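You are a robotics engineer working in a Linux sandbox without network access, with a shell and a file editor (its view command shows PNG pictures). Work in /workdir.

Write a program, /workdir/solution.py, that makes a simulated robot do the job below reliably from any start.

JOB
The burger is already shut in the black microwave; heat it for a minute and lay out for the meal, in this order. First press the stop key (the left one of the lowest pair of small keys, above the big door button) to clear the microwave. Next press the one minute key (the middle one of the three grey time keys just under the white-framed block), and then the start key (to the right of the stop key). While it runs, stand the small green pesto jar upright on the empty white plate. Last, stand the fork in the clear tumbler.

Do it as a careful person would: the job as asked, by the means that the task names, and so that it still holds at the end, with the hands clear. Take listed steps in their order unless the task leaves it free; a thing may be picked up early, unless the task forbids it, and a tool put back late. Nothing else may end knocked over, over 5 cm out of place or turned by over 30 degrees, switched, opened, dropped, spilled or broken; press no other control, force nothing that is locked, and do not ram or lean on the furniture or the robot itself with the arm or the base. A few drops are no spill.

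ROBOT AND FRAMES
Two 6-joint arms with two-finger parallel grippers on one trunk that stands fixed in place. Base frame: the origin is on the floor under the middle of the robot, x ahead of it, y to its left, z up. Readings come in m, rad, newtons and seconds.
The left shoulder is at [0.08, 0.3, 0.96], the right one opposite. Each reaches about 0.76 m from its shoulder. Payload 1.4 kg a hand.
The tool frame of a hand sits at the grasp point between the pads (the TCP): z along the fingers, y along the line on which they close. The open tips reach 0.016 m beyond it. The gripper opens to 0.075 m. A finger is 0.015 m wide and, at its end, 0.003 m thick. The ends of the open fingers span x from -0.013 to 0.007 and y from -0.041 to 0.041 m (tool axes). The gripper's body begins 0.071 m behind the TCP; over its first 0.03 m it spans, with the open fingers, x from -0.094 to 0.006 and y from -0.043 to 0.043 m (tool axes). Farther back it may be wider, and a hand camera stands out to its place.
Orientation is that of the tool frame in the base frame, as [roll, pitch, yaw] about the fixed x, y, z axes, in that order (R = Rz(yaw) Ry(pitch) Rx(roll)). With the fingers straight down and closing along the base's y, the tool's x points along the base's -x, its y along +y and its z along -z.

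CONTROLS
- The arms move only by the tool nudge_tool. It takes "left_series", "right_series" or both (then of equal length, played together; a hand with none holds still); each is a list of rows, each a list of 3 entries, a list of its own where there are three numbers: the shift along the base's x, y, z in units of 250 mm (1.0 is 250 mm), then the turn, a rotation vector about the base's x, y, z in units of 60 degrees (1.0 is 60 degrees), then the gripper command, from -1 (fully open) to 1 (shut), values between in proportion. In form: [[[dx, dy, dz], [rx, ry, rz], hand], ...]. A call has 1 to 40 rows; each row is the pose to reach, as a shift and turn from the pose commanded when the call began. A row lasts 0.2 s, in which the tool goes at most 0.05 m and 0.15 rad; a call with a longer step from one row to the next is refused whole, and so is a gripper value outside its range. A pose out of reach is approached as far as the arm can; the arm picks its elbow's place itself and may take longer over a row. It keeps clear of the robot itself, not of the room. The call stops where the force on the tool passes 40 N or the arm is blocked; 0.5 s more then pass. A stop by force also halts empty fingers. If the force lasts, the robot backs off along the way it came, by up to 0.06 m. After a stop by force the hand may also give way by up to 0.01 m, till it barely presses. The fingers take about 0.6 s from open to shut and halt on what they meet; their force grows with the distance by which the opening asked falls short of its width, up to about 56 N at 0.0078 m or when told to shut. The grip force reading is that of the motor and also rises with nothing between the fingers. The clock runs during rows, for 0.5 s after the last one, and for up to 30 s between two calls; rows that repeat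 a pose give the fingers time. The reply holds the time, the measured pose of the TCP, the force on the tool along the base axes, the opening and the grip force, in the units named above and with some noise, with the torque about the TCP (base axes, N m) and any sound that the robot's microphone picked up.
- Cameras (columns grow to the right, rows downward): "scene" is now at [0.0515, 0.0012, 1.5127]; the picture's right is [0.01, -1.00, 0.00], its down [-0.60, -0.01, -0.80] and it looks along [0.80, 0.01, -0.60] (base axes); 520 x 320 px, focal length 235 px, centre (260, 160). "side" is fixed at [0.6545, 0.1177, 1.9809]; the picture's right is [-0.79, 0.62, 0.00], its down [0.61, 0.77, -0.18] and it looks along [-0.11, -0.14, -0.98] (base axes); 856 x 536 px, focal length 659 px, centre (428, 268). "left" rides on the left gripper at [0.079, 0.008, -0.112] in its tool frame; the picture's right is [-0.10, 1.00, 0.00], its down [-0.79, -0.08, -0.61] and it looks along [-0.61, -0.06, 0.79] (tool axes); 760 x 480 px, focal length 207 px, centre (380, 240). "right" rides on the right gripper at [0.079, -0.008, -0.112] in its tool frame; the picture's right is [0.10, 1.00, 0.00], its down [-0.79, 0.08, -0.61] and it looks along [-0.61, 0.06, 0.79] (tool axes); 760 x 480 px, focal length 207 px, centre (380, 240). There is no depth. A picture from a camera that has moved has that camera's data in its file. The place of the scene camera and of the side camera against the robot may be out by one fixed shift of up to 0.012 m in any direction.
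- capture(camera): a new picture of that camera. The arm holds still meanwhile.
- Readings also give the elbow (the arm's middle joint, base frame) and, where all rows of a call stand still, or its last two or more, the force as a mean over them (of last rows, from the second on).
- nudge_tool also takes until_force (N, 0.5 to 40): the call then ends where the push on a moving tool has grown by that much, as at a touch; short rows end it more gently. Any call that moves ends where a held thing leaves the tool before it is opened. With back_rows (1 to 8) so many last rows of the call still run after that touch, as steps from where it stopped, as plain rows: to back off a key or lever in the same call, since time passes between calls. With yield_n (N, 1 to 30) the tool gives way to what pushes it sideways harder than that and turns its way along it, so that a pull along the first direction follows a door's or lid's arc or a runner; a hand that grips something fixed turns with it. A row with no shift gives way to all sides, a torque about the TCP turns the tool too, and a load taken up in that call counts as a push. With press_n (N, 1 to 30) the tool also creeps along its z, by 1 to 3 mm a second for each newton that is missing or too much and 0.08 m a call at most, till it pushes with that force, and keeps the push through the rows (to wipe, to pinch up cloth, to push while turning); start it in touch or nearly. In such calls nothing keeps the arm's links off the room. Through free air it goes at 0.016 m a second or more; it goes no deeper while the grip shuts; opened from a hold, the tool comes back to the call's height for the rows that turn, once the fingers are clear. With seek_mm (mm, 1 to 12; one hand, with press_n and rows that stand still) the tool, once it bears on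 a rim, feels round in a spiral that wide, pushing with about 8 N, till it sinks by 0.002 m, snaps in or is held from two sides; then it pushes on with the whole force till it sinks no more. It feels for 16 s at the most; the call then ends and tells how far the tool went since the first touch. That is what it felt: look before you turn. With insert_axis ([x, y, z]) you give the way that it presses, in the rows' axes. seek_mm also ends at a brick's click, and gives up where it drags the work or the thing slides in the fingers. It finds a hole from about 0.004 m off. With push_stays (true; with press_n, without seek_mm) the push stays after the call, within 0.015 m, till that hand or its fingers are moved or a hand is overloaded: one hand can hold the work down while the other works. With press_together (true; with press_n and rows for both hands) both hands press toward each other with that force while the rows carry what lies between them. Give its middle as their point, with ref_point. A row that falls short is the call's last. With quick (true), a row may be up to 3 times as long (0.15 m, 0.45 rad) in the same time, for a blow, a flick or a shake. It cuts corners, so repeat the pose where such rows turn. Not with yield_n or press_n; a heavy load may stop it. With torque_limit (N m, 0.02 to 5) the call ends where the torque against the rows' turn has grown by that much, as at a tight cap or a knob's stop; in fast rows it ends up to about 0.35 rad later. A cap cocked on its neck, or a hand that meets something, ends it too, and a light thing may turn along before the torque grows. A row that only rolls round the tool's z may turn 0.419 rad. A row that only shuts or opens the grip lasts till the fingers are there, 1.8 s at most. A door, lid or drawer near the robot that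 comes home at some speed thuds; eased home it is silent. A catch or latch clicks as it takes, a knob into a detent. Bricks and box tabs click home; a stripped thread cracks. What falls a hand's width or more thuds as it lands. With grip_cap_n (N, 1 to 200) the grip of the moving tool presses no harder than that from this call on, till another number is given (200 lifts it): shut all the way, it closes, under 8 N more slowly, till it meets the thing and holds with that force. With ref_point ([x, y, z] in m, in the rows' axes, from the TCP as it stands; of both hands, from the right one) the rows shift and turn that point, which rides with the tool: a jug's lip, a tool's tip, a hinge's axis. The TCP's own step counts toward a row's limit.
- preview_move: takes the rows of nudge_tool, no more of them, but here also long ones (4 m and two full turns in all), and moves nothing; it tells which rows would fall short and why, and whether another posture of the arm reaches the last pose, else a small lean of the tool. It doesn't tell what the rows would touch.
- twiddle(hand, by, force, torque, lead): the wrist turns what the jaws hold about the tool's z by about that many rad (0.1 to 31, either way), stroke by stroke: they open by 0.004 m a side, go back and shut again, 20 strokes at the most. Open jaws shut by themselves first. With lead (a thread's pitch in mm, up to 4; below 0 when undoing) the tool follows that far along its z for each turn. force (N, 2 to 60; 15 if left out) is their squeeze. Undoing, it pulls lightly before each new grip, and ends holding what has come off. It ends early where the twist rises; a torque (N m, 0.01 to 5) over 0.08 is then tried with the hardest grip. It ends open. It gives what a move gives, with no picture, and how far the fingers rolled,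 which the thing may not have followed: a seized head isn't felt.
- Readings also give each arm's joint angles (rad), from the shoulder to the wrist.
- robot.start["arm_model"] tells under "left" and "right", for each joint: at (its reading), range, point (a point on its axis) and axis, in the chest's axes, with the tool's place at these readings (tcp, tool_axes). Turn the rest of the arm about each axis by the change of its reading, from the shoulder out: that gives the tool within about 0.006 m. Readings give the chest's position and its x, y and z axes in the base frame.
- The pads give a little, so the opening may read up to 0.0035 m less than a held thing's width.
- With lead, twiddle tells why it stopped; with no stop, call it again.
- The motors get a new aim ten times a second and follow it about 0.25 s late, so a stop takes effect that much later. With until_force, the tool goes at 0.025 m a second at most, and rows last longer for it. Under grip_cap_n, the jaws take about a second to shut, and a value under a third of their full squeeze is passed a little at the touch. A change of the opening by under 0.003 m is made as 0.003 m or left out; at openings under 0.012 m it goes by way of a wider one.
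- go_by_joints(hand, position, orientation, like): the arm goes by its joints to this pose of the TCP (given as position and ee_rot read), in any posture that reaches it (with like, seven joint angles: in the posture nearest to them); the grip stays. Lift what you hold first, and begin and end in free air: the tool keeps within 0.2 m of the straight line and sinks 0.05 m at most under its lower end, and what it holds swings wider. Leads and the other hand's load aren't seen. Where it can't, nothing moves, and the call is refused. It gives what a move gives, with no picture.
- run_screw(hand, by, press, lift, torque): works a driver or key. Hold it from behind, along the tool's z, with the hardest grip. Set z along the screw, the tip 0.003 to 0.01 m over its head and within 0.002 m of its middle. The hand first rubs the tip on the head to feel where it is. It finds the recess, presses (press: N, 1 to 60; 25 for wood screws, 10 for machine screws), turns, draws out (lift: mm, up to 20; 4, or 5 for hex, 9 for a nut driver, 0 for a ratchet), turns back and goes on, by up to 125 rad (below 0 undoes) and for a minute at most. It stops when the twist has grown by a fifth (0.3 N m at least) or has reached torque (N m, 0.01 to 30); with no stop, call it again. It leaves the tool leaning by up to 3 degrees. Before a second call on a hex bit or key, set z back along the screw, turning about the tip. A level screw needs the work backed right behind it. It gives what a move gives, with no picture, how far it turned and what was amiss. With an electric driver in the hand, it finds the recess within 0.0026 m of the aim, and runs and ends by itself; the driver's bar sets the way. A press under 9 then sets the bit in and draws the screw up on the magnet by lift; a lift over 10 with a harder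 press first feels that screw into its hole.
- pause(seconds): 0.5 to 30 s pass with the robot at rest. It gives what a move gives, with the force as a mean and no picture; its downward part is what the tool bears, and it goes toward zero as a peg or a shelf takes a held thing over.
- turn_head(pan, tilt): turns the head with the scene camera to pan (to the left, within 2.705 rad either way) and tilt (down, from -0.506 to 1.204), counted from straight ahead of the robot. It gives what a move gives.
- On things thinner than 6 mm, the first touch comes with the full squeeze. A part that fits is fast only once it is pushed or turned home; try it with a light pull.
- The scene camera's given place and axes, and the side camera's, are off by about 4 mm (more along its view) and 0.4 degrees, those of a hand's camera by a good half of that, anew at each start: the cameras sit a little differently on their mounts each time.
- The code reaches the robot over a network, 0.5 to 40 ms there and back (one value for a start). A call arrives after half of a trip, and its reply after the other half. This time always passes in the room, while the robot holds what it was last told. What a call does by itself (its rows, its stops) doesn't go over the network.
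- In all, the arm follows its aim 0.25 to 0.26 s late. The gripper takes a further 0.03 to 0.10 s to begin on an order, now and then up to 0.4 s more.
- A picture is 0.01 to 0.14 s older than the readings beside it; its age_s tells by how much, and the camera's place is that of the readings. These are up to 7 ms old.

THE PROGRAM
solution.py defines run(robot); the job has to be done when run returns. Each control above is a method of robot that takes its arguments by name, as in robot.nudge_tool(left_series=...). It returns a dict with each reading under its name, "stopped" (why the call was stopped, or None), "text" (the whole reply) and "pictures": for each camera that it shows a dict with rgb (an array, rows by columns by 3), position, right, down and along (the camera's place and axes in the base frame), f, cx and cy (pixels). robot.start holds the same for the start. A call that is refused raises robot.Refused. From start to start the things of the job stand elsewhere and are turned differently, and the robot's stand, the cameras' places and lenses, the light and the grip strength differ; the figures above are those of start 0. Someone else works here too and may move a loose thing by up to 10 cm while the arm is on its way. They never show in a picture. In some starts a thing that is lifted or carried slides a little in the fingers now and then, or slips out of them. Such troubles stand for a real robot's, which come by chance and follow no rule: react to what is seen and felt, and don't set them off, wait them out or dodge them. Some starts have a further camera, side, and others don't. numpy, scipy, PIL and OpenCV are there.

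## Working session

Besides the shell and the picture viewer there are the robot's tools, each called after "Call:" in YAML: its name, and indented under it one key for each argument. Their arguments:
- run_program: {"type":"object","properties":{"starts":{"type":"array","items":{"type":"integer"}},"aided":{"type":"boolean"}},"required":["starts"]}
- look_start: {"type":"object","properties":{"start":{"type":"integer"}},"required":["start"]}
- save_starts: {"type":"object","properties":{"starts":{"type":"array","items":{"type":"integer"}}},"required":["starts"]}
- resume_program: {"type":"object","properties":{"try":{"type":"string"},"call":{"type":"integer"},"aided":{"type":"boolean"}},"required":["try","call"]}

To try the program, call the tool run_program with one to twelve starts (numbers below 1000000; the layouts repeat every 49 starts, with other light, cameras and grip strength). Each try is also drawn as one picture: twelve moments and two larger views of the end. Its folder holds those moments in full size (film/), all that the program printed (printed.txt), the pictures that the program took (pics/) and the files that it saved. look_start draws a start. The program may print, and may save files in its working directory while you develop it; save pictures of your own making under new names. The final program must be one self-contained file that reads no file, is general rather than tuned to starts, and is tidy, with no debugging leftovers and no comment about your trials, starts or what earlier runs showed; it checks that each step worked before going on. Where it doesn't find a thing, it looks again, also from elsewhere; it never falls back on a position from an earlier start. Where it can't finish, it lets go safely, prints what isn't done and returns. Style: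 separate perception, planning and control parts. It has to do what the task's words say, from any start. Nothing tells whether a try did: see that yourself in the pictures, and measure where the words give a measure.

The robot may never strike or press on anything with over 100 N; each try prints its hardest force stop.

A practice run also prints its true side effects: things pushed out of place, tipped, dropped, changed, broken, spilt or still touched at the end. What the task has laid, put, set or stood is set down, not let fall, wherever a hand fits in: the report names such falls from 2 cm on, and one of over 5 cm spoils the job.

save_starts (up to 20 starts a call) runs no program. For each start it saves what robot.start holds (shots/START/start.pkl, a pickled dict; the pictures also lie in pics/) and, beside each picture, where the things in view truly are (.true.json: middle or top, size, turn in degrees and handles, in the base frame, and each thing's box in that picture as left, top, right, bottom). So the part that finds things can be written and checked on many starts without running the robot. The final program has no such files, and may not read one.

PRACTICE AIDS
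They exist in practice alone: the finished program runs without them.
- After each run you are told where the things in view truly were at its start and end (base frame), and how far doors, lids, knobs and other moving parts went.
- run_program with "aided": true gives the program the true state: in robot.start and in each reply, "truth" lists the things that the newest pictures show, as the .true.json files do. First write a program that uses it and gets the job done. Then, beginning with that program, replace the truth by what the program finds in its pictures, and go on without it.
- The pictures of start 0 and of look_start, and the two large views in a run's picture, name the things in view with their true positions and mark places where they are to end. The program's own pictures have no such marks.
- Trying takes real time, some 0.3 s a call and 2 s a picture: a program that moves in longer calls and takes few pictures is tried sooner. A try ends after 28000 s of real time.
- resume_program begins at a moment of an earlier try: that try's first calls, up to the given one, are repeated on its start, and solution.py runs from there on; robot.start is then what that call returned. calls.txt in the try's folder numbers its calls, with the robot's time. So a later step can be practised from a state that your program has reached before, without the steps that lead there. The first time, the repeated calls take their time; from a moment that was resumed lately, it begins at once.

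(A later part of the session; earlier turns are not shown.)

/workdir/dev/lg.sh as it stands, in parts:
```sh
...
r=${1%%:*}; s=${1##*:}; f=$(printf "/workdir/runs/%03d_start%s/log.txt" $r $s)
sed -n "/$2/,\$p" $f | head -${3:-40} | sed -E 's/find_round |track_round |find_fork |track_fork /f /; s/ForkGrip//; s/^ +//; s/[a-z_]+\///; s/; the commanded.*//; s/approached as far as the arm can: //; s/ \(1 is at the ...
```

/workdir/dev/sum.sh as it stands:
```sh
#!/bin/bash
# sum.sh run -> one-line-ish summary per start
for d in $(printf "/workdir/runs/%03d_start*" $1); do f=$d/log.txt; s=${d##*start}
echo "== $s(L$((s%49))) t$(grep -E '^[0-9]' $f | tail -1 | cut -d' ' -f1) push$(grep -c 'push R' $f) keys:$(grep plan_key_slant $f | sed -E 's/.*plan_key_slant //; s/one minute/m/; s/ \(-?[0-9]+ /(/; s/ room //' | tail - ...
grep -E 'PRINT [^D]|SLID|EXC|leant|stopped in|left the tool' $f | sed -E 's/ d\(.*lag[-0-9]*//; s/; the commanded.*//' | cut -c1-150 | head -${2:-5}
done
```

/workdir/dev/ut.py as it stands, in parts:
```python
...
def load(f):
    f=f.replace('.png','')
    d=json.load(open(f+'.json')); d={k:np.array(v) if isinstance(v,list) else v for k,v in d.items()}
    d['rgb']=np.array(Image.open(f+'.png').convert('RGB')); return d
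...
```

Call:
run_program:
  starts: [200902,200904,200906,200908,200915,200916,200919,200923,200924,200948,200937,200912]

```text
start 200902: the program ran to its end; ended at 117 s after 126 calls; force stops 0; side effects: none; picture: runs/025_start200902/film.png
truly, at the start (base frame, m): stop key middle [0.804, -0.289, 0.976], slid to -0.0 (shut 0.0, open 0.001); one min key middle [0.798, -0.309, 1.046], slid to -0.0 (shut 0.0, open 0.001); start key middle [0.793, -0.327, 0.977], slid to -0.0 (shut 0.0, open 0.001); green pesto jar middle [0.467, -0.176, 0.943], turned 132.0 degrees; side plate middle [0.585, 0.017, 0.91], turned -90.0 degrees; fork middle [0.442, 0.192, 0.911], turned -19.0 degrees; tumbler middle [0.59, 0.21, 0.946], turned -90.0 degrees; lid middle [0.467, -0.176, 0.983], turned 132.0 degrees; top drawer middle [0.592, 0.467, 0.779], slid to 0.0 (shut 0.0, open 0.475); second drawer middle [0.592, 0.467, 0.635], slid to 0.0 (shut 0.0, open 0.475); right cupboard door middle [0.394, -0.135, 0.51], turned to 0.0 degrees (shut 0.0, open 108.0); pasta bag middle [0.714, -0.409, 0.962], turned -180.0 degrees
truly, at the end (base frame, m): stop key middle [0.804, -0.289, 0.976], slid to -0.0 (shut 0.0, open 0.001); one min key middle [0.798, -0.309, 1.046], slid to -0.0 (shut 0.0, open 0.001); start key middle [0.793, -0.327, 0.977], slid to -0.0 (shut 0.0, open 0.001); green pesto jar middle [0.589, 0.027, 0.949], turned 147.0 degrees; side plate middle [0.585, 0.017, 0.91], turned -90.0 degrees; fork middle [0.619, 0.205, 0.988], turned -7.0 degrees; tumbler middle [0.59, 0.21, 0.946], turned -90.0 degrees
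truly, parts that move: stop key slides from 0 (shut) to 1 (open) mm: -0 at the start, -0 to -0 on the way, -0 at the end; one min key slides from 0 (shut) to 1 (open) mm: -0 at the start, -0 to -0 on the way, -0 at the end; start key slides from 0 (shut) to 1 (open) mm: -0 at the start, -0 to -0 on the way, -0 at the end; top drawer slides from 0 (shut) to 475 (open) mm: 0 at the start, 0 to 0 on the way, 0 at the end; second drawer slides from 0 (shut) to 475 (open) mm: 0 at the start, 0 to 0 on the way, 0 at the end; right cupboard door turns from 0 (shut) to 108 (open) degrees: 0 at the start, 0 to 0 on the way, 0 at the end; microwave wall switch turns from -10 (shut) to 10 (open) degrees: 10 at the start, 10 to 10 on the way, 10 at the end; thaw by weight key slides from 0 (shut) to 1 (open) mm: -0 at the start, -0 to -0 on the way, -0 at the end
Done.

start 200904: the program ran to its end; ended at 108 s after 115 calls; force stops 0; side effects: none; picture: runs/025_start200904/film.png
truly, at the start (base frame, m): stop key middle [0.754, -0.289, 0.976], slid to -0.0 (shut 0.0, open 0.001); one min key middle [0.748, -0.309, 1.046], slid to -0.0 (shut 0.0, open 0.001); start key middle [0.743, -0.327, 0.977], slid to -0.0 (shut 0.0, open 0.001); green pesto jar middle [0.503, -0.165, 0.943], turned -126.0 degrees; side plate middle [0.488, 0.024, 0.91], turned 2.0 degrees; fork middle [0.347, 0.259, 0.911], turned 102.0 degrees; tumbler middle [0.534, 0.31, 0.946], turned 5.0 degrees; lid middle [0.503, -0.165, 0.983], turned -126.0 degrees; pasta bag middle [0.664, -0.409, 0.962], turned -180.0 degrees; microwave wall switch middle [0.666, -0.439, 1.046], turned to 10.0 degrees (shut -10.0, open 10.0); ten sec key middle [0.742, -0.329, 1.046],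 slid to -0.0 (shut 0.0, open 0.001); ready meal key middle [0.742, -0.329, 1.065], slid to -0.0 (shut 0.0, open 0.001); weight up key middle [0.744, -0.324, 1.012], slid to -0.0 (shut 0.0, open 0.001); pizza key middle [0.742, -0.329, 1.081], slid to -0.0 (shut 0.0, open 0.001); time of day key middle [0.744, -0.324, 0.997], slid to -0.0 (shut 0.0, open 0.001); cook power key middle [0.748, -0.309, 1.031], slid to -0.0 (shut 0.0, open 0.001)
truly, at the end (base frame, m): stop key middle [0.754, -0.289, 0.976], slid to -0.0 (shut 0.0, open 0.001); one min key middle [0.748, -0.309, 1.046], slid to -0.0 (shut 0.0, open 0.001); start key middle [0.743, -0.327, 0.977], slid to -0.0 (shut 0.0, open 0.001); green pesto jar middle [0.489, 0.026, 0.949], turned -107.0 degrees; side plate middle [0.488, 0.024, 0.91], turned 2.0 degrees; fork middle [0.565, 0.312, 0.99], turned -179.0 degrees; tumbler middle [0.534, 0.31, 0.946], turned 5.0 degrees; microwave wall switch middle [0.666, -0.439, 1.046], turned to 10.0 degrees (shut -10.0, open 10.0)
truly, parts that move: stop key slides from 0 (shut) to 1 (open) mm: -0 at the start, -0 to -0 on the way, -0 at the end; one min key slides from 0 (shut) to 1 (open) mm: -0 at the start, -0 to -0 on the way, -0 at the end; start key slides from 0 (shut) to 1 (open) mm: -0 at the start, -0 to -0 on the way, -0 at the end; microwave wall switch turns from -10 (shut) to 10 (open) degrees: 10 at the start, 10 to 10 on the way, 10 at the end; ten sec key slides from 0 (shut) to 1 (open) mm: -0 at the start, -0 to -0 on the way, -0 at the end; ready meal key slides from 0 (shut) to 1 (open) mm: -0 at the start, -0 to -0 on the way, -0 at the end; weight up key slides from 0 (shut) to 1 (open) mm: -0 at the start, -0 to -0 on the way, -0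 at the end; pizza key slides from 0 (shut) to 1 (open) mm: -0 at the start, -0 to -0 on the way, -0 at the end
Done.

start 200906: the program ran to its end; ended at 109 s after 117 calls; force stops 0; side effects: none; picture: runs/025_start200906/film.png
truly, at the start (base frame, m): stop key middle [0.804, -0.389, 0.976], slid to -0.0 (shut 0.0, open 0.001); one min key middle [0.798, -0.409, 1.046], slid to -0.0 (shut 0.0, open 0.001); start key middle [0.793, -0.427, 0.977], slid to -0.0 (shut 0.0, open 0.001); green pesto jar middle [0.431, -0.316, 0.943], turned -122.0 degrees; side plate middle [0.493, -0.098, 0.91], turned 101.0 degrees; fork middle [0.415, 0.197, 0.911], turned 116.0 degrees; tumbler middle [0.538, 0.214, 0.946], turned 38.0 degrees; lid middle [0.431, -0.316, 0.983], turned -122.0 degrees; top drawer middle [0.592, 0.367, 0.779], slid to 0.0 (shut 0.0, open 0.475); second drawer middle [0.592, 0.367, 0.635], slid to 0.0 (shut 0.0, open 0.475); right cupboard door middle [0.394, -0.235, 0.51], turned to 0.0 degrees (shut 0.0, open 108.0)
truly, at the end (base frame, m): stop key middle [0.804, -0.389, 0.976], slid to -0.0 (shut 0.0, open 0.001); one min key middle [0.798, -0.409, 1.046], slid to -0.0 (shut 0.0, open 0.001); start key middle [0.793, -0.427, 0.977], slid to -0.0 (shut 0.0, open 0.001); green pesto jar middle [0.484, -0.1, 0.949], turned -99.0 degrees; side plate middle [0.493, -0.098, 0.91], turned 101.0 degrees; fork middle [0.568, 0.207, 0.99], turned 169.0 degrees; tumbler middle [0.538, 0.214, 0.946], turned 38.0 degrees; lid middle [0.484, -0.1, 0.989], turned -99.0 degrees
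truly, parts that move: stop key slides from 0 (shut) to 1 (open) mm: -0 at the start, -0 to -0 on the way, -0 at the end; one min key slides from 0 (shut) to 1 (open) mm: -0 at the start, -0 to -0 on the way, -0 at the end; start key slides from 0 (shut) to 1 (open) mm: -0 at the start, -0 to -0 on the way, -0 at the end; top drawer slides from 0 (shut) to 475 (open) mm: 0 at the start, 0 to 0 on the way, 0 at the end; second drawer slides from 0 (shut) to 475 (open) mm: 0 at the start, 0 to 0 on the way, 0 at the end; right cupboard door turns from 0 (shut) to 108 (open) degrees: 0 at the start, 0 to 0 on the way, 0 at the end; thaw by weight key slides from 0 (shut) to 1 (open) mm: -0 at the start, -0 to -0 on the way, -0 at the end; pizza key slides from 0 (shut) to 1 (open) mm: -0 at the start, -0 to -0 on the way, -0 at the end
Done.

start 200908: the program ran to its end; ended at 116 s after 120 calls; force stops 0; side effects: none; picture: runs/025_start200908/film.png
truly, at the start (base frame, m): stop key middle [0.804, -0.289, 0.976], slid to -0.0 (shut 0.0, open 0.001); one min key middle [0.798, -0.309, 1.046], slid to -0.0 (shut 0.0, open 0.001); start key middle [0.793, -0.327, 0.977], slid to -0.0 (shut 0.0, open 0.001); green pesto jar middle [0.516, -0.209, 0.943], turned 148.0 degrees; side plate middle [0.588, 0.017, 0.91], turned -83.0 degrees; fork middle [0.484, 0.286, 0.911], turned 82.0 degrees; tumbler middle [0.608, 0.206, 0.946], turned 168.0 degrees; lid middle [0.516, -0.209, 0.983], turned 148.0 degrees; top drawer middle [0.592, 0.467, 0.779], slid to 0.0 (shut 0.0, open 0.475); second drawer middle [0.592, 0.467, 0.635], slid to 0.0 (shut 0.0, open 0.475); right cupboard door middle [0.394, -0.135, 0.51], turned to 0.0 degrees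 (shut 0.0, open 108.0); pasta bag middle [0.714, -0.409, 0.962], turned -180.0 degrees
truly, at the end (base frame, m): stop key middle [0.804, -0.289, 0.976], slid to -0.0 (shut 0.0, open 0.001); one min key middle [0.798, -0.309, 1.046], slid to -0.0 (shut 0.0, open 0.001); start key middle [0.793, -0.327, 0.977], slid to -0.0 (shut 0.0, open 0.001); green pesto jar middle [0.59, 0.022, 0.949], turned 168.0 degrees; side plate middle [0.588, 0.017, 0.91], turned -83.0 degrees; fork middle [0.638, 0.2, 0.99], turned 168.0 degrees; tumbler middle [0.608, 0.206, 0.946], turned 168.0 degrees
truly, parts that move: stop key slides from 0 (shut) to 1 (open) mm: -0 at the start, -0 to -0 on the way, -0 at the end; one min key slides from 0 (shut) to 1 (open) mm: -0 at the start, -0 to -0 on the way, -0 at the end; start key slides from 0 (shut) to 1 (open) mm: -0 at the start, -0 to -0 on the way, -0 at the end; top drawer slides from 0 (shut) to 475 (open) mm: 0 at the start, 0 to 0 on the way, 0 at the end; second drawer slides from 0 (shut) to 475 (open) mm: 0 at the start, 0 to 0 on the way, 0 at the end; right cupboard door turns from 0 (shut) to 108 (open) degrees: 0 at the start, 0 to 0 on the way, 0 at the end; pizza key slides from 0 (shut) to 1 (open) mm: -0 at the start, -0 to -0 on the way, -0 at the end; thaw by weight key slides from 0 (shut) to 1 (open) mm: -0 at the start, -0 to -0 on the way, -0 at the end
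Done.

start 200915: the program ran to its end; ended at 140 s after 135 calls; force stops 0; side effects: none; picture: runs/025_start200915/film.png
truly, at the start (base frame, m): stop key middle [0.804, -0.289, 0.976], slid to -0.0 (shut 0.0, open 0.001); one min key middle [0.798, -0.309, 1.046], slid to -0.0 (shut 0.0, open 0.001); start key middle [0.793, -0.327, 0.977], slid to -0.0 (shut 0.0, open 0.001); green pesto jar middle [0.45, -0.123, 0.943], turned -154.0 degrees; side plate middle [0.583, 0.045, 0.91], turned -175.0 degrees; fork middle [0.543, 0.292, 0.911], turned -172.0 degrees; tumbler middle [0.59, 0.21, 0.946], turned -90.0 degrees; lid middle [0.45, -0.123, 0.983], turned -154.0 degrees; top drawer middle [0.592, 0.467, 0.779], slid to 0.0 (shut 0.0, open 0.475); second drawer middle [0.592, 0.467, 0.635], slid to 0.0 (shut 0.0, open 0.475); right cupboard door middle [0.394, -0.135, 0.51], turned to 0.0 degrees (shut 0.0, open 108.0); pasta bag middle [0.714, -0.409, 0.962], turned -180.0 degrees
truly, at the end (base frame, m): stop key middle [0.804, -0.289, 0.976], slid to -0.0 (shut 0.0, open 0.001); one min key middle [0.798, -0.309, 1.046], slid to -0.0 (shut 0.0, open 0.001); start key middle [0.793, -0.327, 0.977], slid to -0.0 (shut 0.0, open 0.001); green pesto jar middle [0.585, 0.049, 0.949], turned -134.0 degrees; side plate middle [0.583, 0.045, 0.91], turned -175.0 degrees; fork middle [0.618, 0.205, 0.99], turned 171.0 degrees; tumbler middle [0.587, 0.211, 0.946], turned -89.0 degrees
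truly, parts that move: stop key slides from 0 (shut) to 1 (open) mm: -0 at the start, -0 to -0 on the way, -0 at the end; one min key slides from 0 (shut) to 1 (open) mm: -0 at the start, -0 to -0 on the way, -0 at the end; start key slides from 0 (shut) to 1 (open) mm: -0 at the start, -0 to -0 on the way, -0 at the end; top drawer slides from 0 (shut) to 475 (open) mm: 0 at the start, 0 to 0 on the way, 0 at the end; second drawer slides from 0 (shut) to 475 (open) mm: 0 at the start, 0 to 0 on the way, 0 at the end; right cupboard door turns from 0 (shut) to 108 (open) degrees: 0 at the start, 0 to 0 on the way, 0 at the end; thaw by weight key slides from 0 (shut) to 1 (open) mm: -0 at the start, -0 to -0 on the way, -0 at the end; pizza key slides from 0 (shut) to 1 (open) mm: -0 at the start, -0 to -0 on the way, -0 at the end
Done.

start 200916: the program ran to its end; ended at 145 s after 139 calls; force stops 0; side effects: none; picture: runs/025_start200916/film.png
truly, at the start (base frame, m): stop key middle [0.754, -0.339, 0.976], slid to -0.0 (shut 0.0, open 0.001); one min key middle [0.748, -0.359, 1.046], slid to -0.0 (shut 0.0, open 0.001); start key middle [0.743, -0.377, 0.977], slid to -0.0 (shut 0.0, open 0.001); green pesto jar middle [0.363, -0.269, 0.943], turned -6.0 degrees; side plate middle [0.542, -0.049, 0.91], turned 14.0 degrees; fork middle [0.399, 0.193, 0.911], turned -80.0 degrees; tumbler middle [0.534, 0.206, 0.946], turned 21.0 degrees; lid middle [0.363, -0.269, 0.983], turned -6.0 degrees; pasta bag middle [0.664, -0.459, 0.962], turned -180.0 degrees; microwave wall switch middle [0.666, -0.489, 1.046], turned to 10.0 degrees (shut -10.0, open 10.0); ten sec key middle [0.742, -0.379, 1.046], slid to -0.0 (shut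 0.0, open 0.001); cook power key middle [0.748, -0.359, 1.031], slid to -0.0 (shut 0.0, open 0.001); ready meal key middle [0.742, -0.379, 1.065], slid to -0.0 (shut 0.0, open 0.001); hot drink key middle [0.748, -0.359, 1.065], slid to -0.0 (shut 0.0, open 0.001); weight up key middle [0.744, -0.374, 1.012], slid to -0.0 (shut 0.0, open 0.001); ten min key middle [0.754, -0.338, 1.046], slid to -0.0 (shut 0.0, open 0.001)
truly, at the end (base frame, m): stop key middle [0.754, -0.339, 0.976], slid to -0.0 (shut 0.0, open 0.001); one min key middle [0.748, -0.359, 1.046], slid to -0.0 (shut 0.0, open 0.001); start key middle [0.743, -0.377, 0.977], slid to -0.0 (shut 0.0, open 0.001); green pesto jar middle [0.549, -0.039, 0.949], turned 14.0 degrees; side plate middle [0.542, -0.049, 0.91], turned 14.0 degrees; fork middle [0.565, 0.197, 0.991], turned 166.0 degrees; tumbler middle [0.535, 0.206, 0.946], turned 20.0 degrees; microwave wall switch middle [0.666, -0.489, 1.046], turned to 10.0 degrees (shut -10.0, open 10.0); lid middle [0.549, -0.039, 0.989], turned 14.0 degrees
truly, parts that move: stop key slides from 0 (shut) to 1 (open) mm: -0 at the start, -0 to -0 on the way, -0 at the end; one min key slides from 0 (shut) to 1 (open) mm: -0 at the start, -0 to -0 on the way, -0 at the end; start key slides from 0 (shut) to 1 (open) mm: -0 at the start, -0 to -0 on the way, -0 at the end; microwave wall switch turns from -10 (shut) to 10 (open) degrees: 10 at the start, 10 to 10 on the way, 10 at the end; ten sec key slides from 0 (shut) to 1 (open) mm: -0 at the start, -0 to -0 on the way, -0 at the end; cook power key slides from 0 (shut) to 1 (open) mm: -0 at the start, -0 to -0 on the way, -0 at the end; ready meal key slides from 0 (shut) to 1 (open) mm: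 -0 at the start, -0 to -0 on the way, -0 at the end; hot drink key slides from 0 (shut) to 1 (open) mm: -0 at the start, -0 to -0 on the way, -0 at the end
Setback: a move was cut short: stopped in row 16 (left hand): the held thing left the tool; the commanded pose
Done.

start 200919: the program ran to its end; ended at 119 s after 125 calls; force stops 0; side effects: none; picture: runs/025_start200919/film.png
truly, at the start (base frame, m): stop key middle [0.804, -0.289, 0.976], slid to -0.0 (shut 0.0, open 0.001); green pesto jar middle [0.537, -0.274, 0.943], turned 83.0 degrees; side plate middle [0.594, -0.11, 0.91], turned -87.0 degrees; fork middle [0.465, 0.323, 0.911], turned 86.0 degrees; tumbler middle [0.555, 0.203, 0.946], turned -36.0 degrees; lid middle [0.537, -0.274, 0.983], turned 83.0 degrees; top drawer middle [0.592, 0.467, 0.779], slid to 0.0 (shut 0.0, open 0.475); second drawer middle [0.592, 0.467, 0.635], slid to 0.0 (shut 0.0, open 0.475); right cupboard door middle [0.394, -0.135, 0.51], turned to 0.0 degrees (shut 0.0, open 108.0); pasta bag middle [0.714, -0.409, 0.962], turned -180.0 degrees
truly, at the end (base frame, m): stop key middle [0.804, -0.289, 0.976], slid to -0.0 (shut 0.0, open 0.001); one min key middle [0.798, -0.309, 1.046], slid to -0.0 (shut 0.0, open 0.001); start key middle [0.793, -0.327, 0.977], slid to -0.0 (shut 0.0, open 0.001); green pesto jar middle [0.594, -0.108, 0.949], turned 94.0 degrees; side plate middle [0.594, -0.11, 0.91], turned -87.0 degrees; fork middle [0.584, 0.196, 0.988], turned -13.0 degrees; tumbler middle [0.555, 0.203, 0.946], turned -36.0 degrees; lid middle [0.594, -0.108, 0.989], turned 94.0 degrees; microwave wall switch middle [0.716, -0.439, 1.046], turned to 10.0 degrees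 (shut -10.0, open 10.0)
truly, parts that move: stop key slides from 0 (shut) to 1 (open) mm: -0 at the start, -0 to -0 on the way, -0 at the end; top drawer slides from 0 (shut) to 475 (open) mm: 0 at the start, 0 to 0 on the way, 0 at the end; second drawer slides from 0 (shut) to 475 (open) mm: 0 at the start, 0 to 0 on the way, 0 at the end; right cupboard door turns from 0 (shut) to 108 (open) degrees: 0 at the start, 0 to 0 on the way, 0 at the end; microwave wall switch turns from -10 (shut) to 10 (open) degrees: 10 at the start, 10 to 10 on the way, 10 at the end; one min key slides from 0 (shut) to 1 (open) mm: -0 at the start, -0 to -0 on the way, -0 at the end; start key slides from 0 (shut) to 1 (open) mm: -0 at the start, -0 to -0 on the way, -0 at the end; pizza key slides from 0 (shut) to 1 (open) mm: -0 at the start, -0 to -0 on the way, -0 at the end
Done.

start 200923: the program ran to its end; ended at 120 s after 122 calls; force stops 0; side effects: none; picture: runs/025_start200923/film.png
truly, at the start (base frame, m): stop key middle [0.804, -0.289, 0.976], slid to -0.0 (shut 0.0, open 0.001); one min key middle [0.798, -0.309, 1.046], slid to -0.0 (shut 0.0, open 0.001); start key middle [0.793, -0.327, 0.977], slid to -0.0 (shut 0.0, open 0.001); green pesto jar middle [0.51, -0.206, 0.943], turned -139.0 degrees; side plate middle [0.455, 0.039, 0.91], turned -56.0 degrees; fork middle [0.466, 0.225, 0.911], turned 175.0 degrees; tumbler middle [0.587, 0.326, 0.946], turned -133.0 degrees; lid middle [0.51, -0.206, 0.983], turned -139.0 degrees; top drawer middle [0.592, 0.467, 0.779], slid to 0.0 (shut 0.0, open 0.475); second drawer middle [0.592, 0.467, 0.635], slid to 0.0 (shut 0.0, open 0.475); right cupboard door middle [0.394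, -0.135, 0.51], turned to 0.0 degrees (shut 0.0, open 108.0); pasta bag middle [0.714, -0.409, 0.962], turned -180.0 degrees
truly, at the end (base frame, m): stop key middle [0.804, -0.289, 0.976], slid to -0.0 (shut 0.0, open 0.001); one min key middle [0.798, -0.309, 1.046], slid to -0.0 (shut 0.0, open 0.001); start key middle [0.793, -0.327, 0.977], slid to -0.0 (shut 0.0, open 0.001); green pesto jar middle [0.455, 0.038, 0.949], turned -107.0 degrees; side plate middle [0.455, 0.039, 0.91], turned -56.0 degrees; fork middle [0.619, 0.327, 0.99], turned -177.0 degrees; tumbler middle [0.588, 0.326, 0.946], turned -133.0 degrees; lid middle [0.455, 0.038, 0.989], turned -107.0 degrees
truly, parts that move: stop key slides from 0 (shut) to 1 (open) mm: -0 at the start, -0 to -0 on the way, -0 at the end; one min key slides from 0 (shut) to 1 (open) mm: -0 at the start, -0 to -0 on the way, -0 at the end; start key slides from 0 (shut) to 1 (open) mm: -0 at the start, -0 to -0 on the way, -0 at the end; top drawer slides from 0 (shut) to 475 (open) mm: 0 at the start, 0 to 0 on the way, 0 at the end; second drawer slides from 0 (shut) to 475 (open) mm: 0 at the start, 0 to 0 on the way, 0 at the end; right cupboard door turns from 0 (shut) to 108 (open) degrees: 0 at the start, 0 to 0 on the way, 0 at the end; pizza key slides from 0 (shut) to 1 (open) mm: -0 at the start, -0 to -0 on the way, -0 at the end; thaw by weight key slides from 0 (shut) to 1 (open) mm: -0 at the start, -0 to -0 on the way, -0 at the end
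Done.

start 200924: the program ran to its end; ended at 109 s after 114 calls; force stops 0; side effects: none; picture: runs/025_start200924/film.png
truly, at the start (base frame, m): stop key middle [0.804, -0.339, 0.976], slid to -0.0 (shut 0.0, open 0.001); one min key middle [0.798, -0.359, 1.046], slid to -0.0 (shut 0.0, open 0.001); start key middle [0.793, -0.377, 0.977], slid to -0.0 (shut 0.0, open 0.001); green pesto jar middle [0.416, -0.208, 0.943], turned -162.0 degrees; side plate middle [0.518, -0.015, 0.91], turned -98.0 degrees; fork middle [0.409, 0.225, 0.911], turned 104.0 degrees; tumbler middle [0.59, 0.16, 0.946], turned -90.0 degrees; lid middle [0.416, -0.208, 0.983], turned -162.0 degrees; top drawer middle [0.592, 0.417, 0.779], slid to 0.0 (shut 0.0, open 0.475); second drawer middle [0.592, 0.417, 0.635], slid to 0.0 (shut 0.0, open 0.475); right cupboard door middle [0.394, -0.185, 0.51], turned to 0.0 degrees (shut 0.0, open 108.0); pasta bag middle [0.714, -0.459, 0.962], turned -180.0 degrees
truly, at the end (base frame, m): stop key middle [0.804, -0.339, 0.976], slid to -0.0 (shut 0.0, open 0.001); one min key middle [0.798, -0.359, 1.046], slid to -0.0 (shut 0.0, open 0.001); start key middle [0.793, -0.377, 0.977], slid to -0.0 (shut 0.0, open 0.001); green pesto jar middle [0.518, -0.015, 0.949], turned -139.0 degrees; side plate middle [0.518, -0.015, 0.91], turned -98.0 degrees; fork middle [0.62, 0.153, 0.99], turned 167.0 degrees; tumbler middle [0.59, 0.16, 0.946], turned -90.0 degrees; lid middle [0.518, -0.015, 0.989], turned -139.0 degrees
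truly, parts that move: stop key slides from 0 (shut) to 1 (open) mm: -0 at the start, -0 to -0 on the way, -0 at the end; one min key slides from 0 (shut) to 1 (open) mm: -0 at the start, -0 to -0 on the way, -0 at the end; start key slides from 0 (shut) to 1 (open) mm: -0 at the start, -0 to -0 on the way, -0 at the end; top drawer slides from 0 (shut) to 475 (open) mm: 0 at the start, 0 to 0 on the way, 0 at the end; second drawer slides from 0 (shut) to 475 (open) mm: 0 at the start, 0 to 0 on the way, 0 at the end; right cupboard door turns from 0 (shut) to 108 (open) degrees: 0 at the start, 0 to 0 on the way, 0 at the end; pizza key slides from 0 (shut) to 1 (open) mm: -0 at the start, -0 to -0 on the way, -0 at the end; thaw by weight key slides from 0 (shut) to 1 (open) mm: -0 at the start, -0 to -0 on the way, -0 at the end
Done.

start 200948: the program ran to its end; ended at 122 s after 130 calls; force stops 0; side effects: none; picture: runs/025_start200948/film.png
truly, at the start (base frame, m): stop key middle [0.804, -0.289, 0.976], slid to -0.0 (shut 0.0, open 0.001); one min key middle [0.798, -0.309, 1.046], slid to -0.0 (shut 0.0, open 0.001); start key middle [0.793, -0.327, 0.977], slid to -0.0 (shut 0.0, open 0.001); green pesto jar middle [0.522, -0.018, 0.943], turned -82.0 degrees; side plate middle [0.601, 0.141, 0.91], turned 90.0 degrees; fork middle [0.388, 0.246, 0.911], turned 114.0 degrees; tumbler middle [0.592, 0.302, 0.946], turned -86.0 degrees; lid middle [0.522, -0.018, 0.983], turned -82.0 degrees; top drawer middle [0.592, 0.467, 0.779], slid to 0.0 (shut 0.0, open 0.475); right cupboard door middle [0.394, -0.135, 0.51], turned to 0.0 degrees (shut 0.0, open 108.0); pasta bag middle [0.714, -0.409, 0.962], turned -180.0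 degrees; second drawer middle [0.592, 0.467, 0.635], slid to 0.0 (shut 0.0, open 0.475)
truly, at the end (base frame, m): stop key middle [0.804, -0.289, 0.976], slid to -0.0 (shut 0.0, open 0.001); one min key middle [0.798, -0.309, 1.046], slid to -0.0 (shut 0.0, open 0.001); start key middle [0.793, -0.327, 0.977], slid to -0.0 (shut 0.0, open 0.001); green pesto jar middle [0.605, 0.14, 0.949], turned -64.0 degrees; side plate middle [0.601, 0.141, 0.91], turned 90.0 degrees; fork middle [0.624, 0.3, 0.991], turned -179.0 degrees; tumbler middle [0.592, 0.302, 0.946], turned -86.0 degrees
truly, parts that move: stop key slides from 0 (shut) to 1 (open) mm: -0 at the start, -0 to -0 on the way, -0 at the end; one min key slides from 0 (shut) to 1 (open) mm: -0 at the start, -0 to -0 on the way, -0 at the end; start key slides from 0 (shut) to 1 (open) mm: -0 at the start, -0 to -0 on the way, -0 at the end; top drawer slides from 0 (shut) to 475 (open) mm: 0 at the start, 0 to 0 on the way, 0 at the end; right cupboard door turns from 0 (shut) to 108 (open) degrees: 0 at the start, 0 to 0 on the way, 0 at the end; second drawer slides from 0 (shut) to 475 (open) mm: 0 at the start, 0 to 0 on the way, 0 at the end; pizza key slides from 0 (shut) to 1 (open) mm: -0 at the start, -0 to -0 on the way, -0 at the end; thaw by weight key slides from 0 (shut) to 1 (open) mm: -0 at the start, -0 to -0 on the way, -0 at the end
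Done.

start 200937: the program ran to its end; ended at 223 s after 218 calls; force stops 0; side effects: none; picture: runs/025_start200937/film.png
truly, at the start (base frame, m): stop key middle [0.804, -0.289, 0.976], slid to -0.0 (shut 0.0, open 0.001); one min key middle [0.798, -0.309, 1.046], slid to -0.0 (shut 0.0, open 0.001); start key middle [0.793, -0.327, 0.977], slid to -0.0 (shut 0.0, open 0.001); green pesto jar middle [0.599, -0.202, 0.943], turned -119.0 degrees; side plate middle [0.486, 0.021, 0.91], turned 15.0 degrees; fork middle [0.487, 0.282, 0.911], turned 111.0 degrees; tumbler middle [0.608, 0.281, 0.946], turned -53.0 degrees; lid middle [0.599, -0.202, 0.983], turned -119.0 degrees; top drawer middle [0.592, 0.467, 0.779], slid to 0.0 (shut 0.0, open 0.475); second drawer middle [0.592, 0.467, 0.635], slid to 0.0 (shut 0.0, open 0.475); right cupboard door middle [0.394, -0.135, 0.51], turned to 0.0 degrees (shut 0.0, open 108.0); pasta bag middle [0.714, -0.409, 0.962], turned -180.0 degrees
truly, at the end (base frame, m): stop key middle [0.804, -0.289, 0.976], slid to -0.0 (shut 0.0, open 0.001); one min key middle [0.798, -0.309, 1.046], slid to -0.0 (shut 0.0, open 0.001); start key middle [0.793, -0.327, 0.977], slid to -0.0 (shut 0.0, open 0.001); green pesto jar middle [0.489, 0.028, 0.949], turned -100.0 degrees; side plate middle [0.486, 0.021, 0.91], turned 15.0 degrees; fork middle [0.64, 0.279, 0.99], turned 175.0 degrees; tumbler middle [0.609, 0.281, 0.946], turned -53.0 degrees
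truly, parts that move: stop key slides from 0 (shut) to 1 (open) mm: -0 at the start, -0 to -0 on the way, -0 at the end; one min key slides from 0 (shut) to 1 (open) mm: -0 at the start, -0 to -0 on the way, -0 at the end; start key slides from 0 (shut) to 1 (open) mm: -0 at the start, -0 to -0 on the way, -0 at the end; top drawer slides from 0 (shut) to 475 (open) mm: 0 at the start, 0 to 0 on the way, 0 at the end; second drawer slides from 0 (shut) to 475 (open) mm: 0 at the start, 0 to 0 on the way, 0 at the end; right cupboard door turns from 0 (shut) to 108 (open) degrees: 0 at the start, 0 to 0 on the way, 0 at the end; microwave wall switch turns from -10 (shut) to 10 (open) degrees: 10 at the start, 10 to 10 on the way, 10 at the end; thaw by weight key slides from 0 (shut) to 1 (open) mm: -0 at the start, -0 to -0 on the way, -0 at the end
Setback: a move was cut short: stopped in row 4 (left hand): the held thing left the tool; the commanded pose 
Setback: the fork is not seen standing in the tumbler.
Done.

start 200912: the program ran to its end; ended at 167 s after 168 calls; force stops 0; side effects: none; picture: runs/025_start200912/film.png
truly, at the start (base frame, m): stop key middle [0.804, -0.289, 0.976], slid to -0.0 (shut 0.0, open 0.001); one min key middle [0.798, -0.309, 1.046], slid to -0.0 (shut 0.0, open 0.001); start key middle [0.793, -0.327, 0.977], slid to -0.0 (shut 0.0, open 0.001); green pesto jar middle [0.589, -0.247, 0.943], turned 98.0 degrees; side plate middle [0.547, 0.031, 0.91], turned -19.0 degrees; fork middle [0.501, 0.301, 0.911], turned 81.0 degrees; tumbler middle [0.603, 0.234, 0.946], turned 92.0 degrees; lid middle [0.589, -0.247, 0.983], turned 98.0 degrees; top drawer middle [0.592, 0.467, 0.779], slid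 to 0.0 (shut 0.0, open 0.475); second drawer middle [0.592, 0.467, 0.635], slid to 0.0 (shut 0.0, open 0.475); right cupboard door middle [0.394, -0.135, 0.51], turned to 0.0 degrees (shut 0.0, open 108.0); pasta bag middle [0.714, -0.409, 0.962], turned -180.0 degrees
truly, at the end (base frame, m): stop key middle [0.804, -0.289, 0.976], slid to -0.0 (shut 0.0, open 0.001); one min key middle [0.798, -0.309, 1.046], slid to -0.0 (shut 0.0, open 0.001); start key middle [0.793, -0.327, 0.977], slid to -0.0 (shut 0.0, open 0.001); green pesto jar middle [0.553, 0.036, 0.949], turned 126.0 degrees; side plate middle [0.547, 0.031, 0.91], turned -19.0 degrees; fork middle [0.632, 0.227, 0.988], turned -13.0 degrees; tumbler middle [0.603, 0.234, 0.946], turned 93.0 degrees
truly, parts that move: stop key slides from 0 (shut) to 1 (open) mm: -0 at the start, -0 to -0 on the way, -0 at the end; one min key slides from 0 (shut) to 1 (open) mm: -0 at the start, -0 to -0 on the way, -0 at the end; start key slides from 0 (shut) to 1 (open) mm: -0 at the start, -0 to -0 on the way, -0 at the end; top drawer slides from 0 (shut) to 475 (open) mm: 0 at the start, 0 to 0 on the way, 0 at the end; second drawer slides from 0 (shut) to 475 (open) mm: 0 at the start, 0 to 0 on the way, 0 at the end; right cupboard door turns from 0 (shut) to 108 (open) degrees: 0 at the start, 0 to 0 on the way, 0 at the end; thaw by weight key slides from 0 (shut) to 1 (open) mm: -0 at the start, -0 to -0 on the way, -0 at the end; pizza key slides from 0 (shut) to 1 (open) mm: -0 at the start, -0 to -0 on the way, -0 at the end
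Done.
```

```bash
cd /workdir; bash dev/sum.sh 25 4 | cut -c1-170;  sed -E 's/([0-9])\.[0-9]([ )])/\1\2/g; s/find_round |track_round /f /; s/; the commanded.*//' runs/025_start200937/log.txt | sed -n '/left the tool/,$p' | grep -v "lower L" | cut -c1-150 | head -75
```

```text
== 200902(L2) t117.0 push17 keys:stop(14 95)27 m(8 95)55 start(8 95)25   (False,20,0) stand 0.84
   #37 find_held_jar SLID by(0 -0 6)
== 200904(L4) t107.7 push15 keys:stop(20 95)27 m(8 95)53 start(8 95)28   (True,0,0) stand 0.75
== 200906(L6) t108.9 push15 keys:stop(11 75)24 m(8 95)45 start(17 95)34   (True,0,0) stand 0.69
== 200908(L8) t115.9 push15 keys:stop(20 95)28 m(8 95)43 start(20 95)31   (True,0,0) stand 0.81
== 200912(L12) t166.6 push15 keys:stop(8 95)70 m(8 95)56 start(8 95)31  spare (559 -390 900) bare 0.85 (False,0,5)(False,0,20) stand 0.73
   #44 find_held_jar SLID by(-0 0 5)
== 200915(L15) t140.2 push17 keys:stop(8 95)49 m(8 95)87 start(8 95)75   (True,20,10)(True,15,20)(True,30,0) stand 0.81
== 200916(L16) t144.7 push15 keys:stop(8 95)33 m(8 95)64 start(8 95)29   (True,0,0)(True,0,5) stand 0.76
95.2 place_fork/travel L n16 stopped in row 16 (left hand): the held thing left the tool
PRINT Setback: a move was cut short: stopped in row 16 (left hand): the held thing left the tool
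== 200919(L19) t119.0 push19 keys:stop(20 95)28 m(8 95)43 start(17 75)29   (False,0,0) stand 0.74
   #37 find_held_jar SLID by(0 -0 -7)
== 200923(L23) t119.5 push15 keys:stop(20 95)24 m(8 95)43 start(20 95)28   (True,10,0)(True,20,0) stand 0.76
== 200924(L24) t108.8 push15 keys:stop(8 95)43 m(8 95)76 start(8 95)56   (True,0,0) stand 0.71
   #44 find_held_fork SLID by(11 1 2) rot(-2 -2 0)
== 200937(L37) t222.7 push16 keys:stop(8 95)71 m(8 95)72 start(8 95)40  spare (539 -387 900) bare 0.89 (False,0,0)(True,10,-5) stand 0.59 0.55 0.63
   #44 find_held_jar SLID by(-0 0 -38)
162.3 place_fork/travel L n16 stopped in row 4 (left hand): the held thing left the tool
PRINT Setback: a move was cut short: stopped in row 4 (left hand): the held thing left the tool
PRINT Setback: the fork is not seen standing in the tumbler.
== 200948(L48) t121.5 push15 keys:stop(8 95)142 m(8 95)171 start(8 95)176   (True,0,0) stand 0.73
162 place_fork/travel L n16 d(54 62 160) p(483 287 1045) F(-3 0 -1) w0 lag-69 stopped in row 4 (left hand): the held thing left the tool
PRINT Setback: a move was cut short: stopped in row 4 (left hand): the held thing left the tool
163 release/set_fingers L n2 d(0 0 0) p(483 287 1045) F(0 0 0) w0 lag0
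164 withdraw/steer L n3 d(-16 -1 57) p(468 285 1094) F(1 0 0) w0 lag-9 left hand out of reach, approached as far as the arm can: row 3 (row 3: joint 4
166 withdraw/park L n10 d(-308 294 55) p(160 580 1147) F(2 2 6) w0 lag-2
   #69 f scene tumbler 0.41 (608 279 900)
   #70 find_fork scene fork 0.43 (475 188 900) h80
171 search/travel L n11 d(241 -372 -39) p(401 209 1110) F(-6 3 -8) w32 lag0
   #71 find_fork left fork 0.55 (491 194 901) h78
   #71 plan_fork_grip ForkGrip(tines_down=True, tilt=10, lean=-5)
175 take_fork/travel L n12 d(57 0 -83) p(457 209 1032) F(-1 2 2) w32 lag5
   #72 track_fork left fork 0.89 (482 190 901) h75
   #72 find_fork left fork 0.69 (477 196 907) h74
   #72 track_fork left fork 0.90 (478 193 903) h74
179 take_fork/steer L n4 d(20 -11 -66) p(479 199 960) F(-4 1 -2) w32 lag0
   #73 track_fork left fork 0.84 (477 187 902) h74
   #73 find_fork left fork 0.71 (472 177 894) h73
   #73 track_fork left fork 0.83 (473 178 897) h74
182 take_fork/steer L n3 d(-12 -37 -21) p(467 160 934) F(11 -4 2) w32 lag-5
   #74 track_fork left fork 0.77 (474 185 904) h73
   #74 find_fork left fork 0.34 (418 218 899) h348
   #74 track_fork left fork 0.37 (426 220 897) h532
186 take_fork/steer L n1 d(-3 -3 -3) p(463 157 929) F(2 -0 0) w32 lag-6
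190 grip/set_fingers L n2 d(0 0 0) p(459 159 918) F(1 -0 4) w9 lag7
191 stand_fork/take_fork L n4 d(-0 6 46) p(462 162 956) F(-6 2 -3) w9 lag-2
195 place_fork/travel L n16 d(78 188 156) p(539 351 1105) F(-8 -1 -6) w9 lag-10
   #76 f left tumbler 0.48 (608 286 902)
197 stand_fork/place_fork L n5 d(102 -67 42) p(641 286 1163) F(2 2 3) w9 lag6
199 settle/steer L n2 d(1 -3 -24) p(644 283 1134) F(2 1 4) w9 lag1
200 settle/steer L n1 d(-0 0 5) p(644 283 1134) F(-1 1 -1) w9 lag-4
   #78 f scene tumbler 0.28 (610 278 900)
201 place_fork/steer L n3 d(-0 0 -41) p(644 283 1097) F(4 -0 2) w9 lag1
202 place_fork/steer L n2 d(-15 2 -36) p(629 284 1051) F(-0 -0 -2) w9 lag-9
204 place_fork/set_down L n1 d(0 0 9) p(627 284 1044) F(-2 0 -4) w9 lag-13
   #79 f scene tumbler 0.24 (609 279 900)
206 place_fork/set_fingers L n2 d(0 0 0) p(627 284 1044) F(-2 0 -2) w50 lag-13
207 stand_fork/place_fork L n5 d(-119 5 67) p(509 289 1117) F(0 1 -6) w50 lag-8
209 fork_in_tumbler/travel L n6 d(30 69 -9) p(540 357 1115) F(1 -0 -0) w50 lag1
   #80 f left tumbler 0.50 (608 285 902)
   #80 find_standing_fork 0.59
211 fork_in_tumbler/travel L n2 d(-34 -6 35) p(508 353 1142) F(0 0 -2) w50 lag-8
   #81 f left tumbler 0.51 (607 286 902)
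   #81 find_standing_fork 0.55
PRINT Setback: the fork is not seen standing in the tumbler.
213 release/set_fingers L n2 d(0 0 0) p(508 353 1142) F(1 0 -3) w50 lag-8
216 withdraw/park L n10 d(-344 228 -0) p(159 581 1147) F(2 2 6) w50 lag-2
219 fork_in_tumbler/travel L n11 d(378 -222 -35) p(537 358 1114) F(-7 -0 -4) w50 lag-0
   #82 f left tumbler 0.49 (608 284 901)
   #82 find_standing_fork 0.63
222 stand_fork/park L n11 d(-378 222 35) p(160 582 1150) F(2 2 4) w50 lag0
   #83 f scene sto jar 0.53 (484 24 909)
   #83 f scene e plate 0.97 (485 18 900)
PRINT Done.
```

```bash
cd /workdir; sed -n '/^def find_standing_fork/,/^def hand_view/p' src/b_things.py; ls dev | tr '\n' ' '; grep -il standing dev/*.py; cd dev; python show.py 2 0.8 25:200937 80 82 25:200916 $(grep find_standing ../runs/025_start200916/log.txt | sed -E 's/.*#([0-9]+).*/\1/') 25:200906 $(grep find_standing ../runs/025_start200906/log.txt | sed -E 's/.*#([0-9]+).*/\1/')
```

```text
def find_standing_fork(view, tumbler, tines_down):
    """The score of the best match for the fork leaning in the tumbler, toward any side."""
    low_end, scores = FORK_SPINE[-1 if tines_down else 0] * [0.001, 0, 0.001], []
    for toward, spin in product(range(0, 360, 30), (0, 180)):
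        axes = Rotation.from_euler("ZYX", [toward, 120 if tines_down else -60, spin], degrees=True).as_matrix()
        foot = Pose(tumbler + TUMBLER_FLOOR * UP - 0.026 * level(toward), axes)
        pose = foot.shifted(-axes @ low_end)
        scores.append(fit_pose(view, ([fork_outline(1.0)], []), pose, foot, [0.005, 0.007, 0.005, 0.6, 0.08, 0.12])[0])
    return max(scores)


# ======================================================================================
# Perception: the robot's own hand
# ======================================================================================

FINGER_COVER = np.array([     # mm in tool axes, y outward from the pad
    (x, y, z) for z, xs, ys in ((18, (-13, 6), (-1, 5)), (-18, (-27, 6), (-1, 15)), (-58, (-67, 6), (-1, 27)))
    for x in xs for y in ys])


def hand_view(picture, tcp, axes, opening):
base.py core.py cover.py disp.pkl ed.py exp_keys.py fork.pkl kin.py lg.sh lint.py mk_fork.py mont.py notes.md o1.txt o2.txt p_drop.py p_slip.py p_slip2.py panel.py panelmean.npy show.py spy.py sum.sh t1.py t_b.py t_cal.py t_depth.py t_disp.py t_disp2.py t_empty.py t_fcal.py t_ff.py t_ffv.py t_fore.py t_ft.py t_ftr.py t_fz.py t_hand.py t_held.py t_held2.py t_jz.py t_key.py t_key2.py t_ov.py t_ov2.py t_pan2.py t_panel.py t_path.py t_plan.py t_plan2.py t_pz.py t_scene.py t_shots.py t_spare.py t_true.py tab.py ut.py vis.py dev/spy.py
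dev/t_empty.py
dev/t_held.pyTraceback (most recent call last):
  File "/workdir/dev/show.py", line 4, in <module>
    from mont import mont
  File "/workdir/dev/mont.py", line 5, in <module>
    f=glob.glob(d+'/pics/%03d_*.png'%int(a.rstrip('m')))[0]; im=cv2.imread(f)
      ~~~~~~~~~~~~~~~~~~~~~~~~~~~~~~~~~~~~~~~~~~~~~~~~~~^^^
IndexError: list index out of range
```

View /workdir/m1.png

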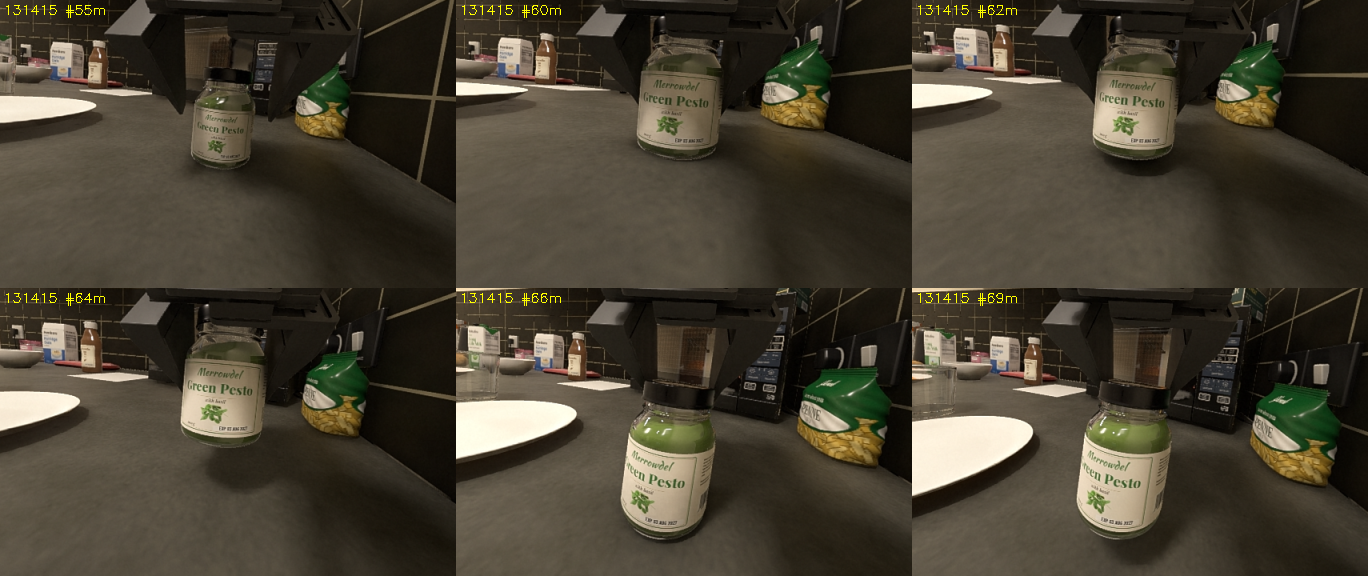

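```bash
cd /workdir; cat dev/t_empty.py; cat > dev/show.py <<'E'
import sys,cv2,numpy as np,glob,pickle
cols,sc=int(sys.argv[1]),float(sys.argv[2]); ims=[]
for a in sys.argv[3:]:
    if ':' in a: r,s=a.split(':'); L=pickle.load(open('/workdir/runs/%03d_start%s/log.pkl'%(int(r),s),'rb')); continue
    e=L[int(a.rstrip('m'))]; im=np.ascontiguousarray(e['pic']['rgb'][...,::-1])
    if e['cam']!='scene': im=im[::-1,::-1]
    if a.endswith('m'): h,w=im.shape[:2]; im=im[h//8:h-h//8,w//8:w-w//8]
    im=cv2.resize(im,(int(760*sc),int(480*sc)),interpolation=cv2.INTER_AREA); cv2.putText(im,'%s #%s'%(s,a),(3,14),0,.45,(0,255,255),1); ims.append(im)
while len(ims)%cols: ims.append(ims[0]*0)
cv2.imwrite('/workdir/m1.png',np.vstack([np.hstack(ims[i:i+cols]) for i in range(0,len(ims),cols)]))
E
cd dev; python show.py 2 0.7 25:200937 80m 82m
```

```text
import sys,glob,pickle,numpy as np
sys.path.insert(0,'/workdir')
src=''.join(open(f).read() for f in sorted(glob.glob('/workdir/src/*.py'))); exec(src)
import __main__
out=[]
for d in sorted(glob.glob('/workdir/runs/01[89]_start*')):
    L=pickle.load(open(d+'/log.pkl','rb'))
    for e in L:
        s=[x for x in e.get('seen',[]) if x[0]=='tumbler']
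        if e['cam']=='left' and s and 'left' in e['load']:
            r=e['last']; P=Pose(np.array(r['left_position']),Rotation.from_euler('xyz',r['left_ee_rot']).as_matrix())
            v=hand_view(e['pic'],*P,r['left_gripper_width']); pose,hull=e['load']['left']; v.hide(P.carry(Pose(*pose).carry(hull)))
            out.append(max(find_standing_fork(v,s[0][1],t) for t in (True,False))); break
print(np.round(sorted(out),2))
```

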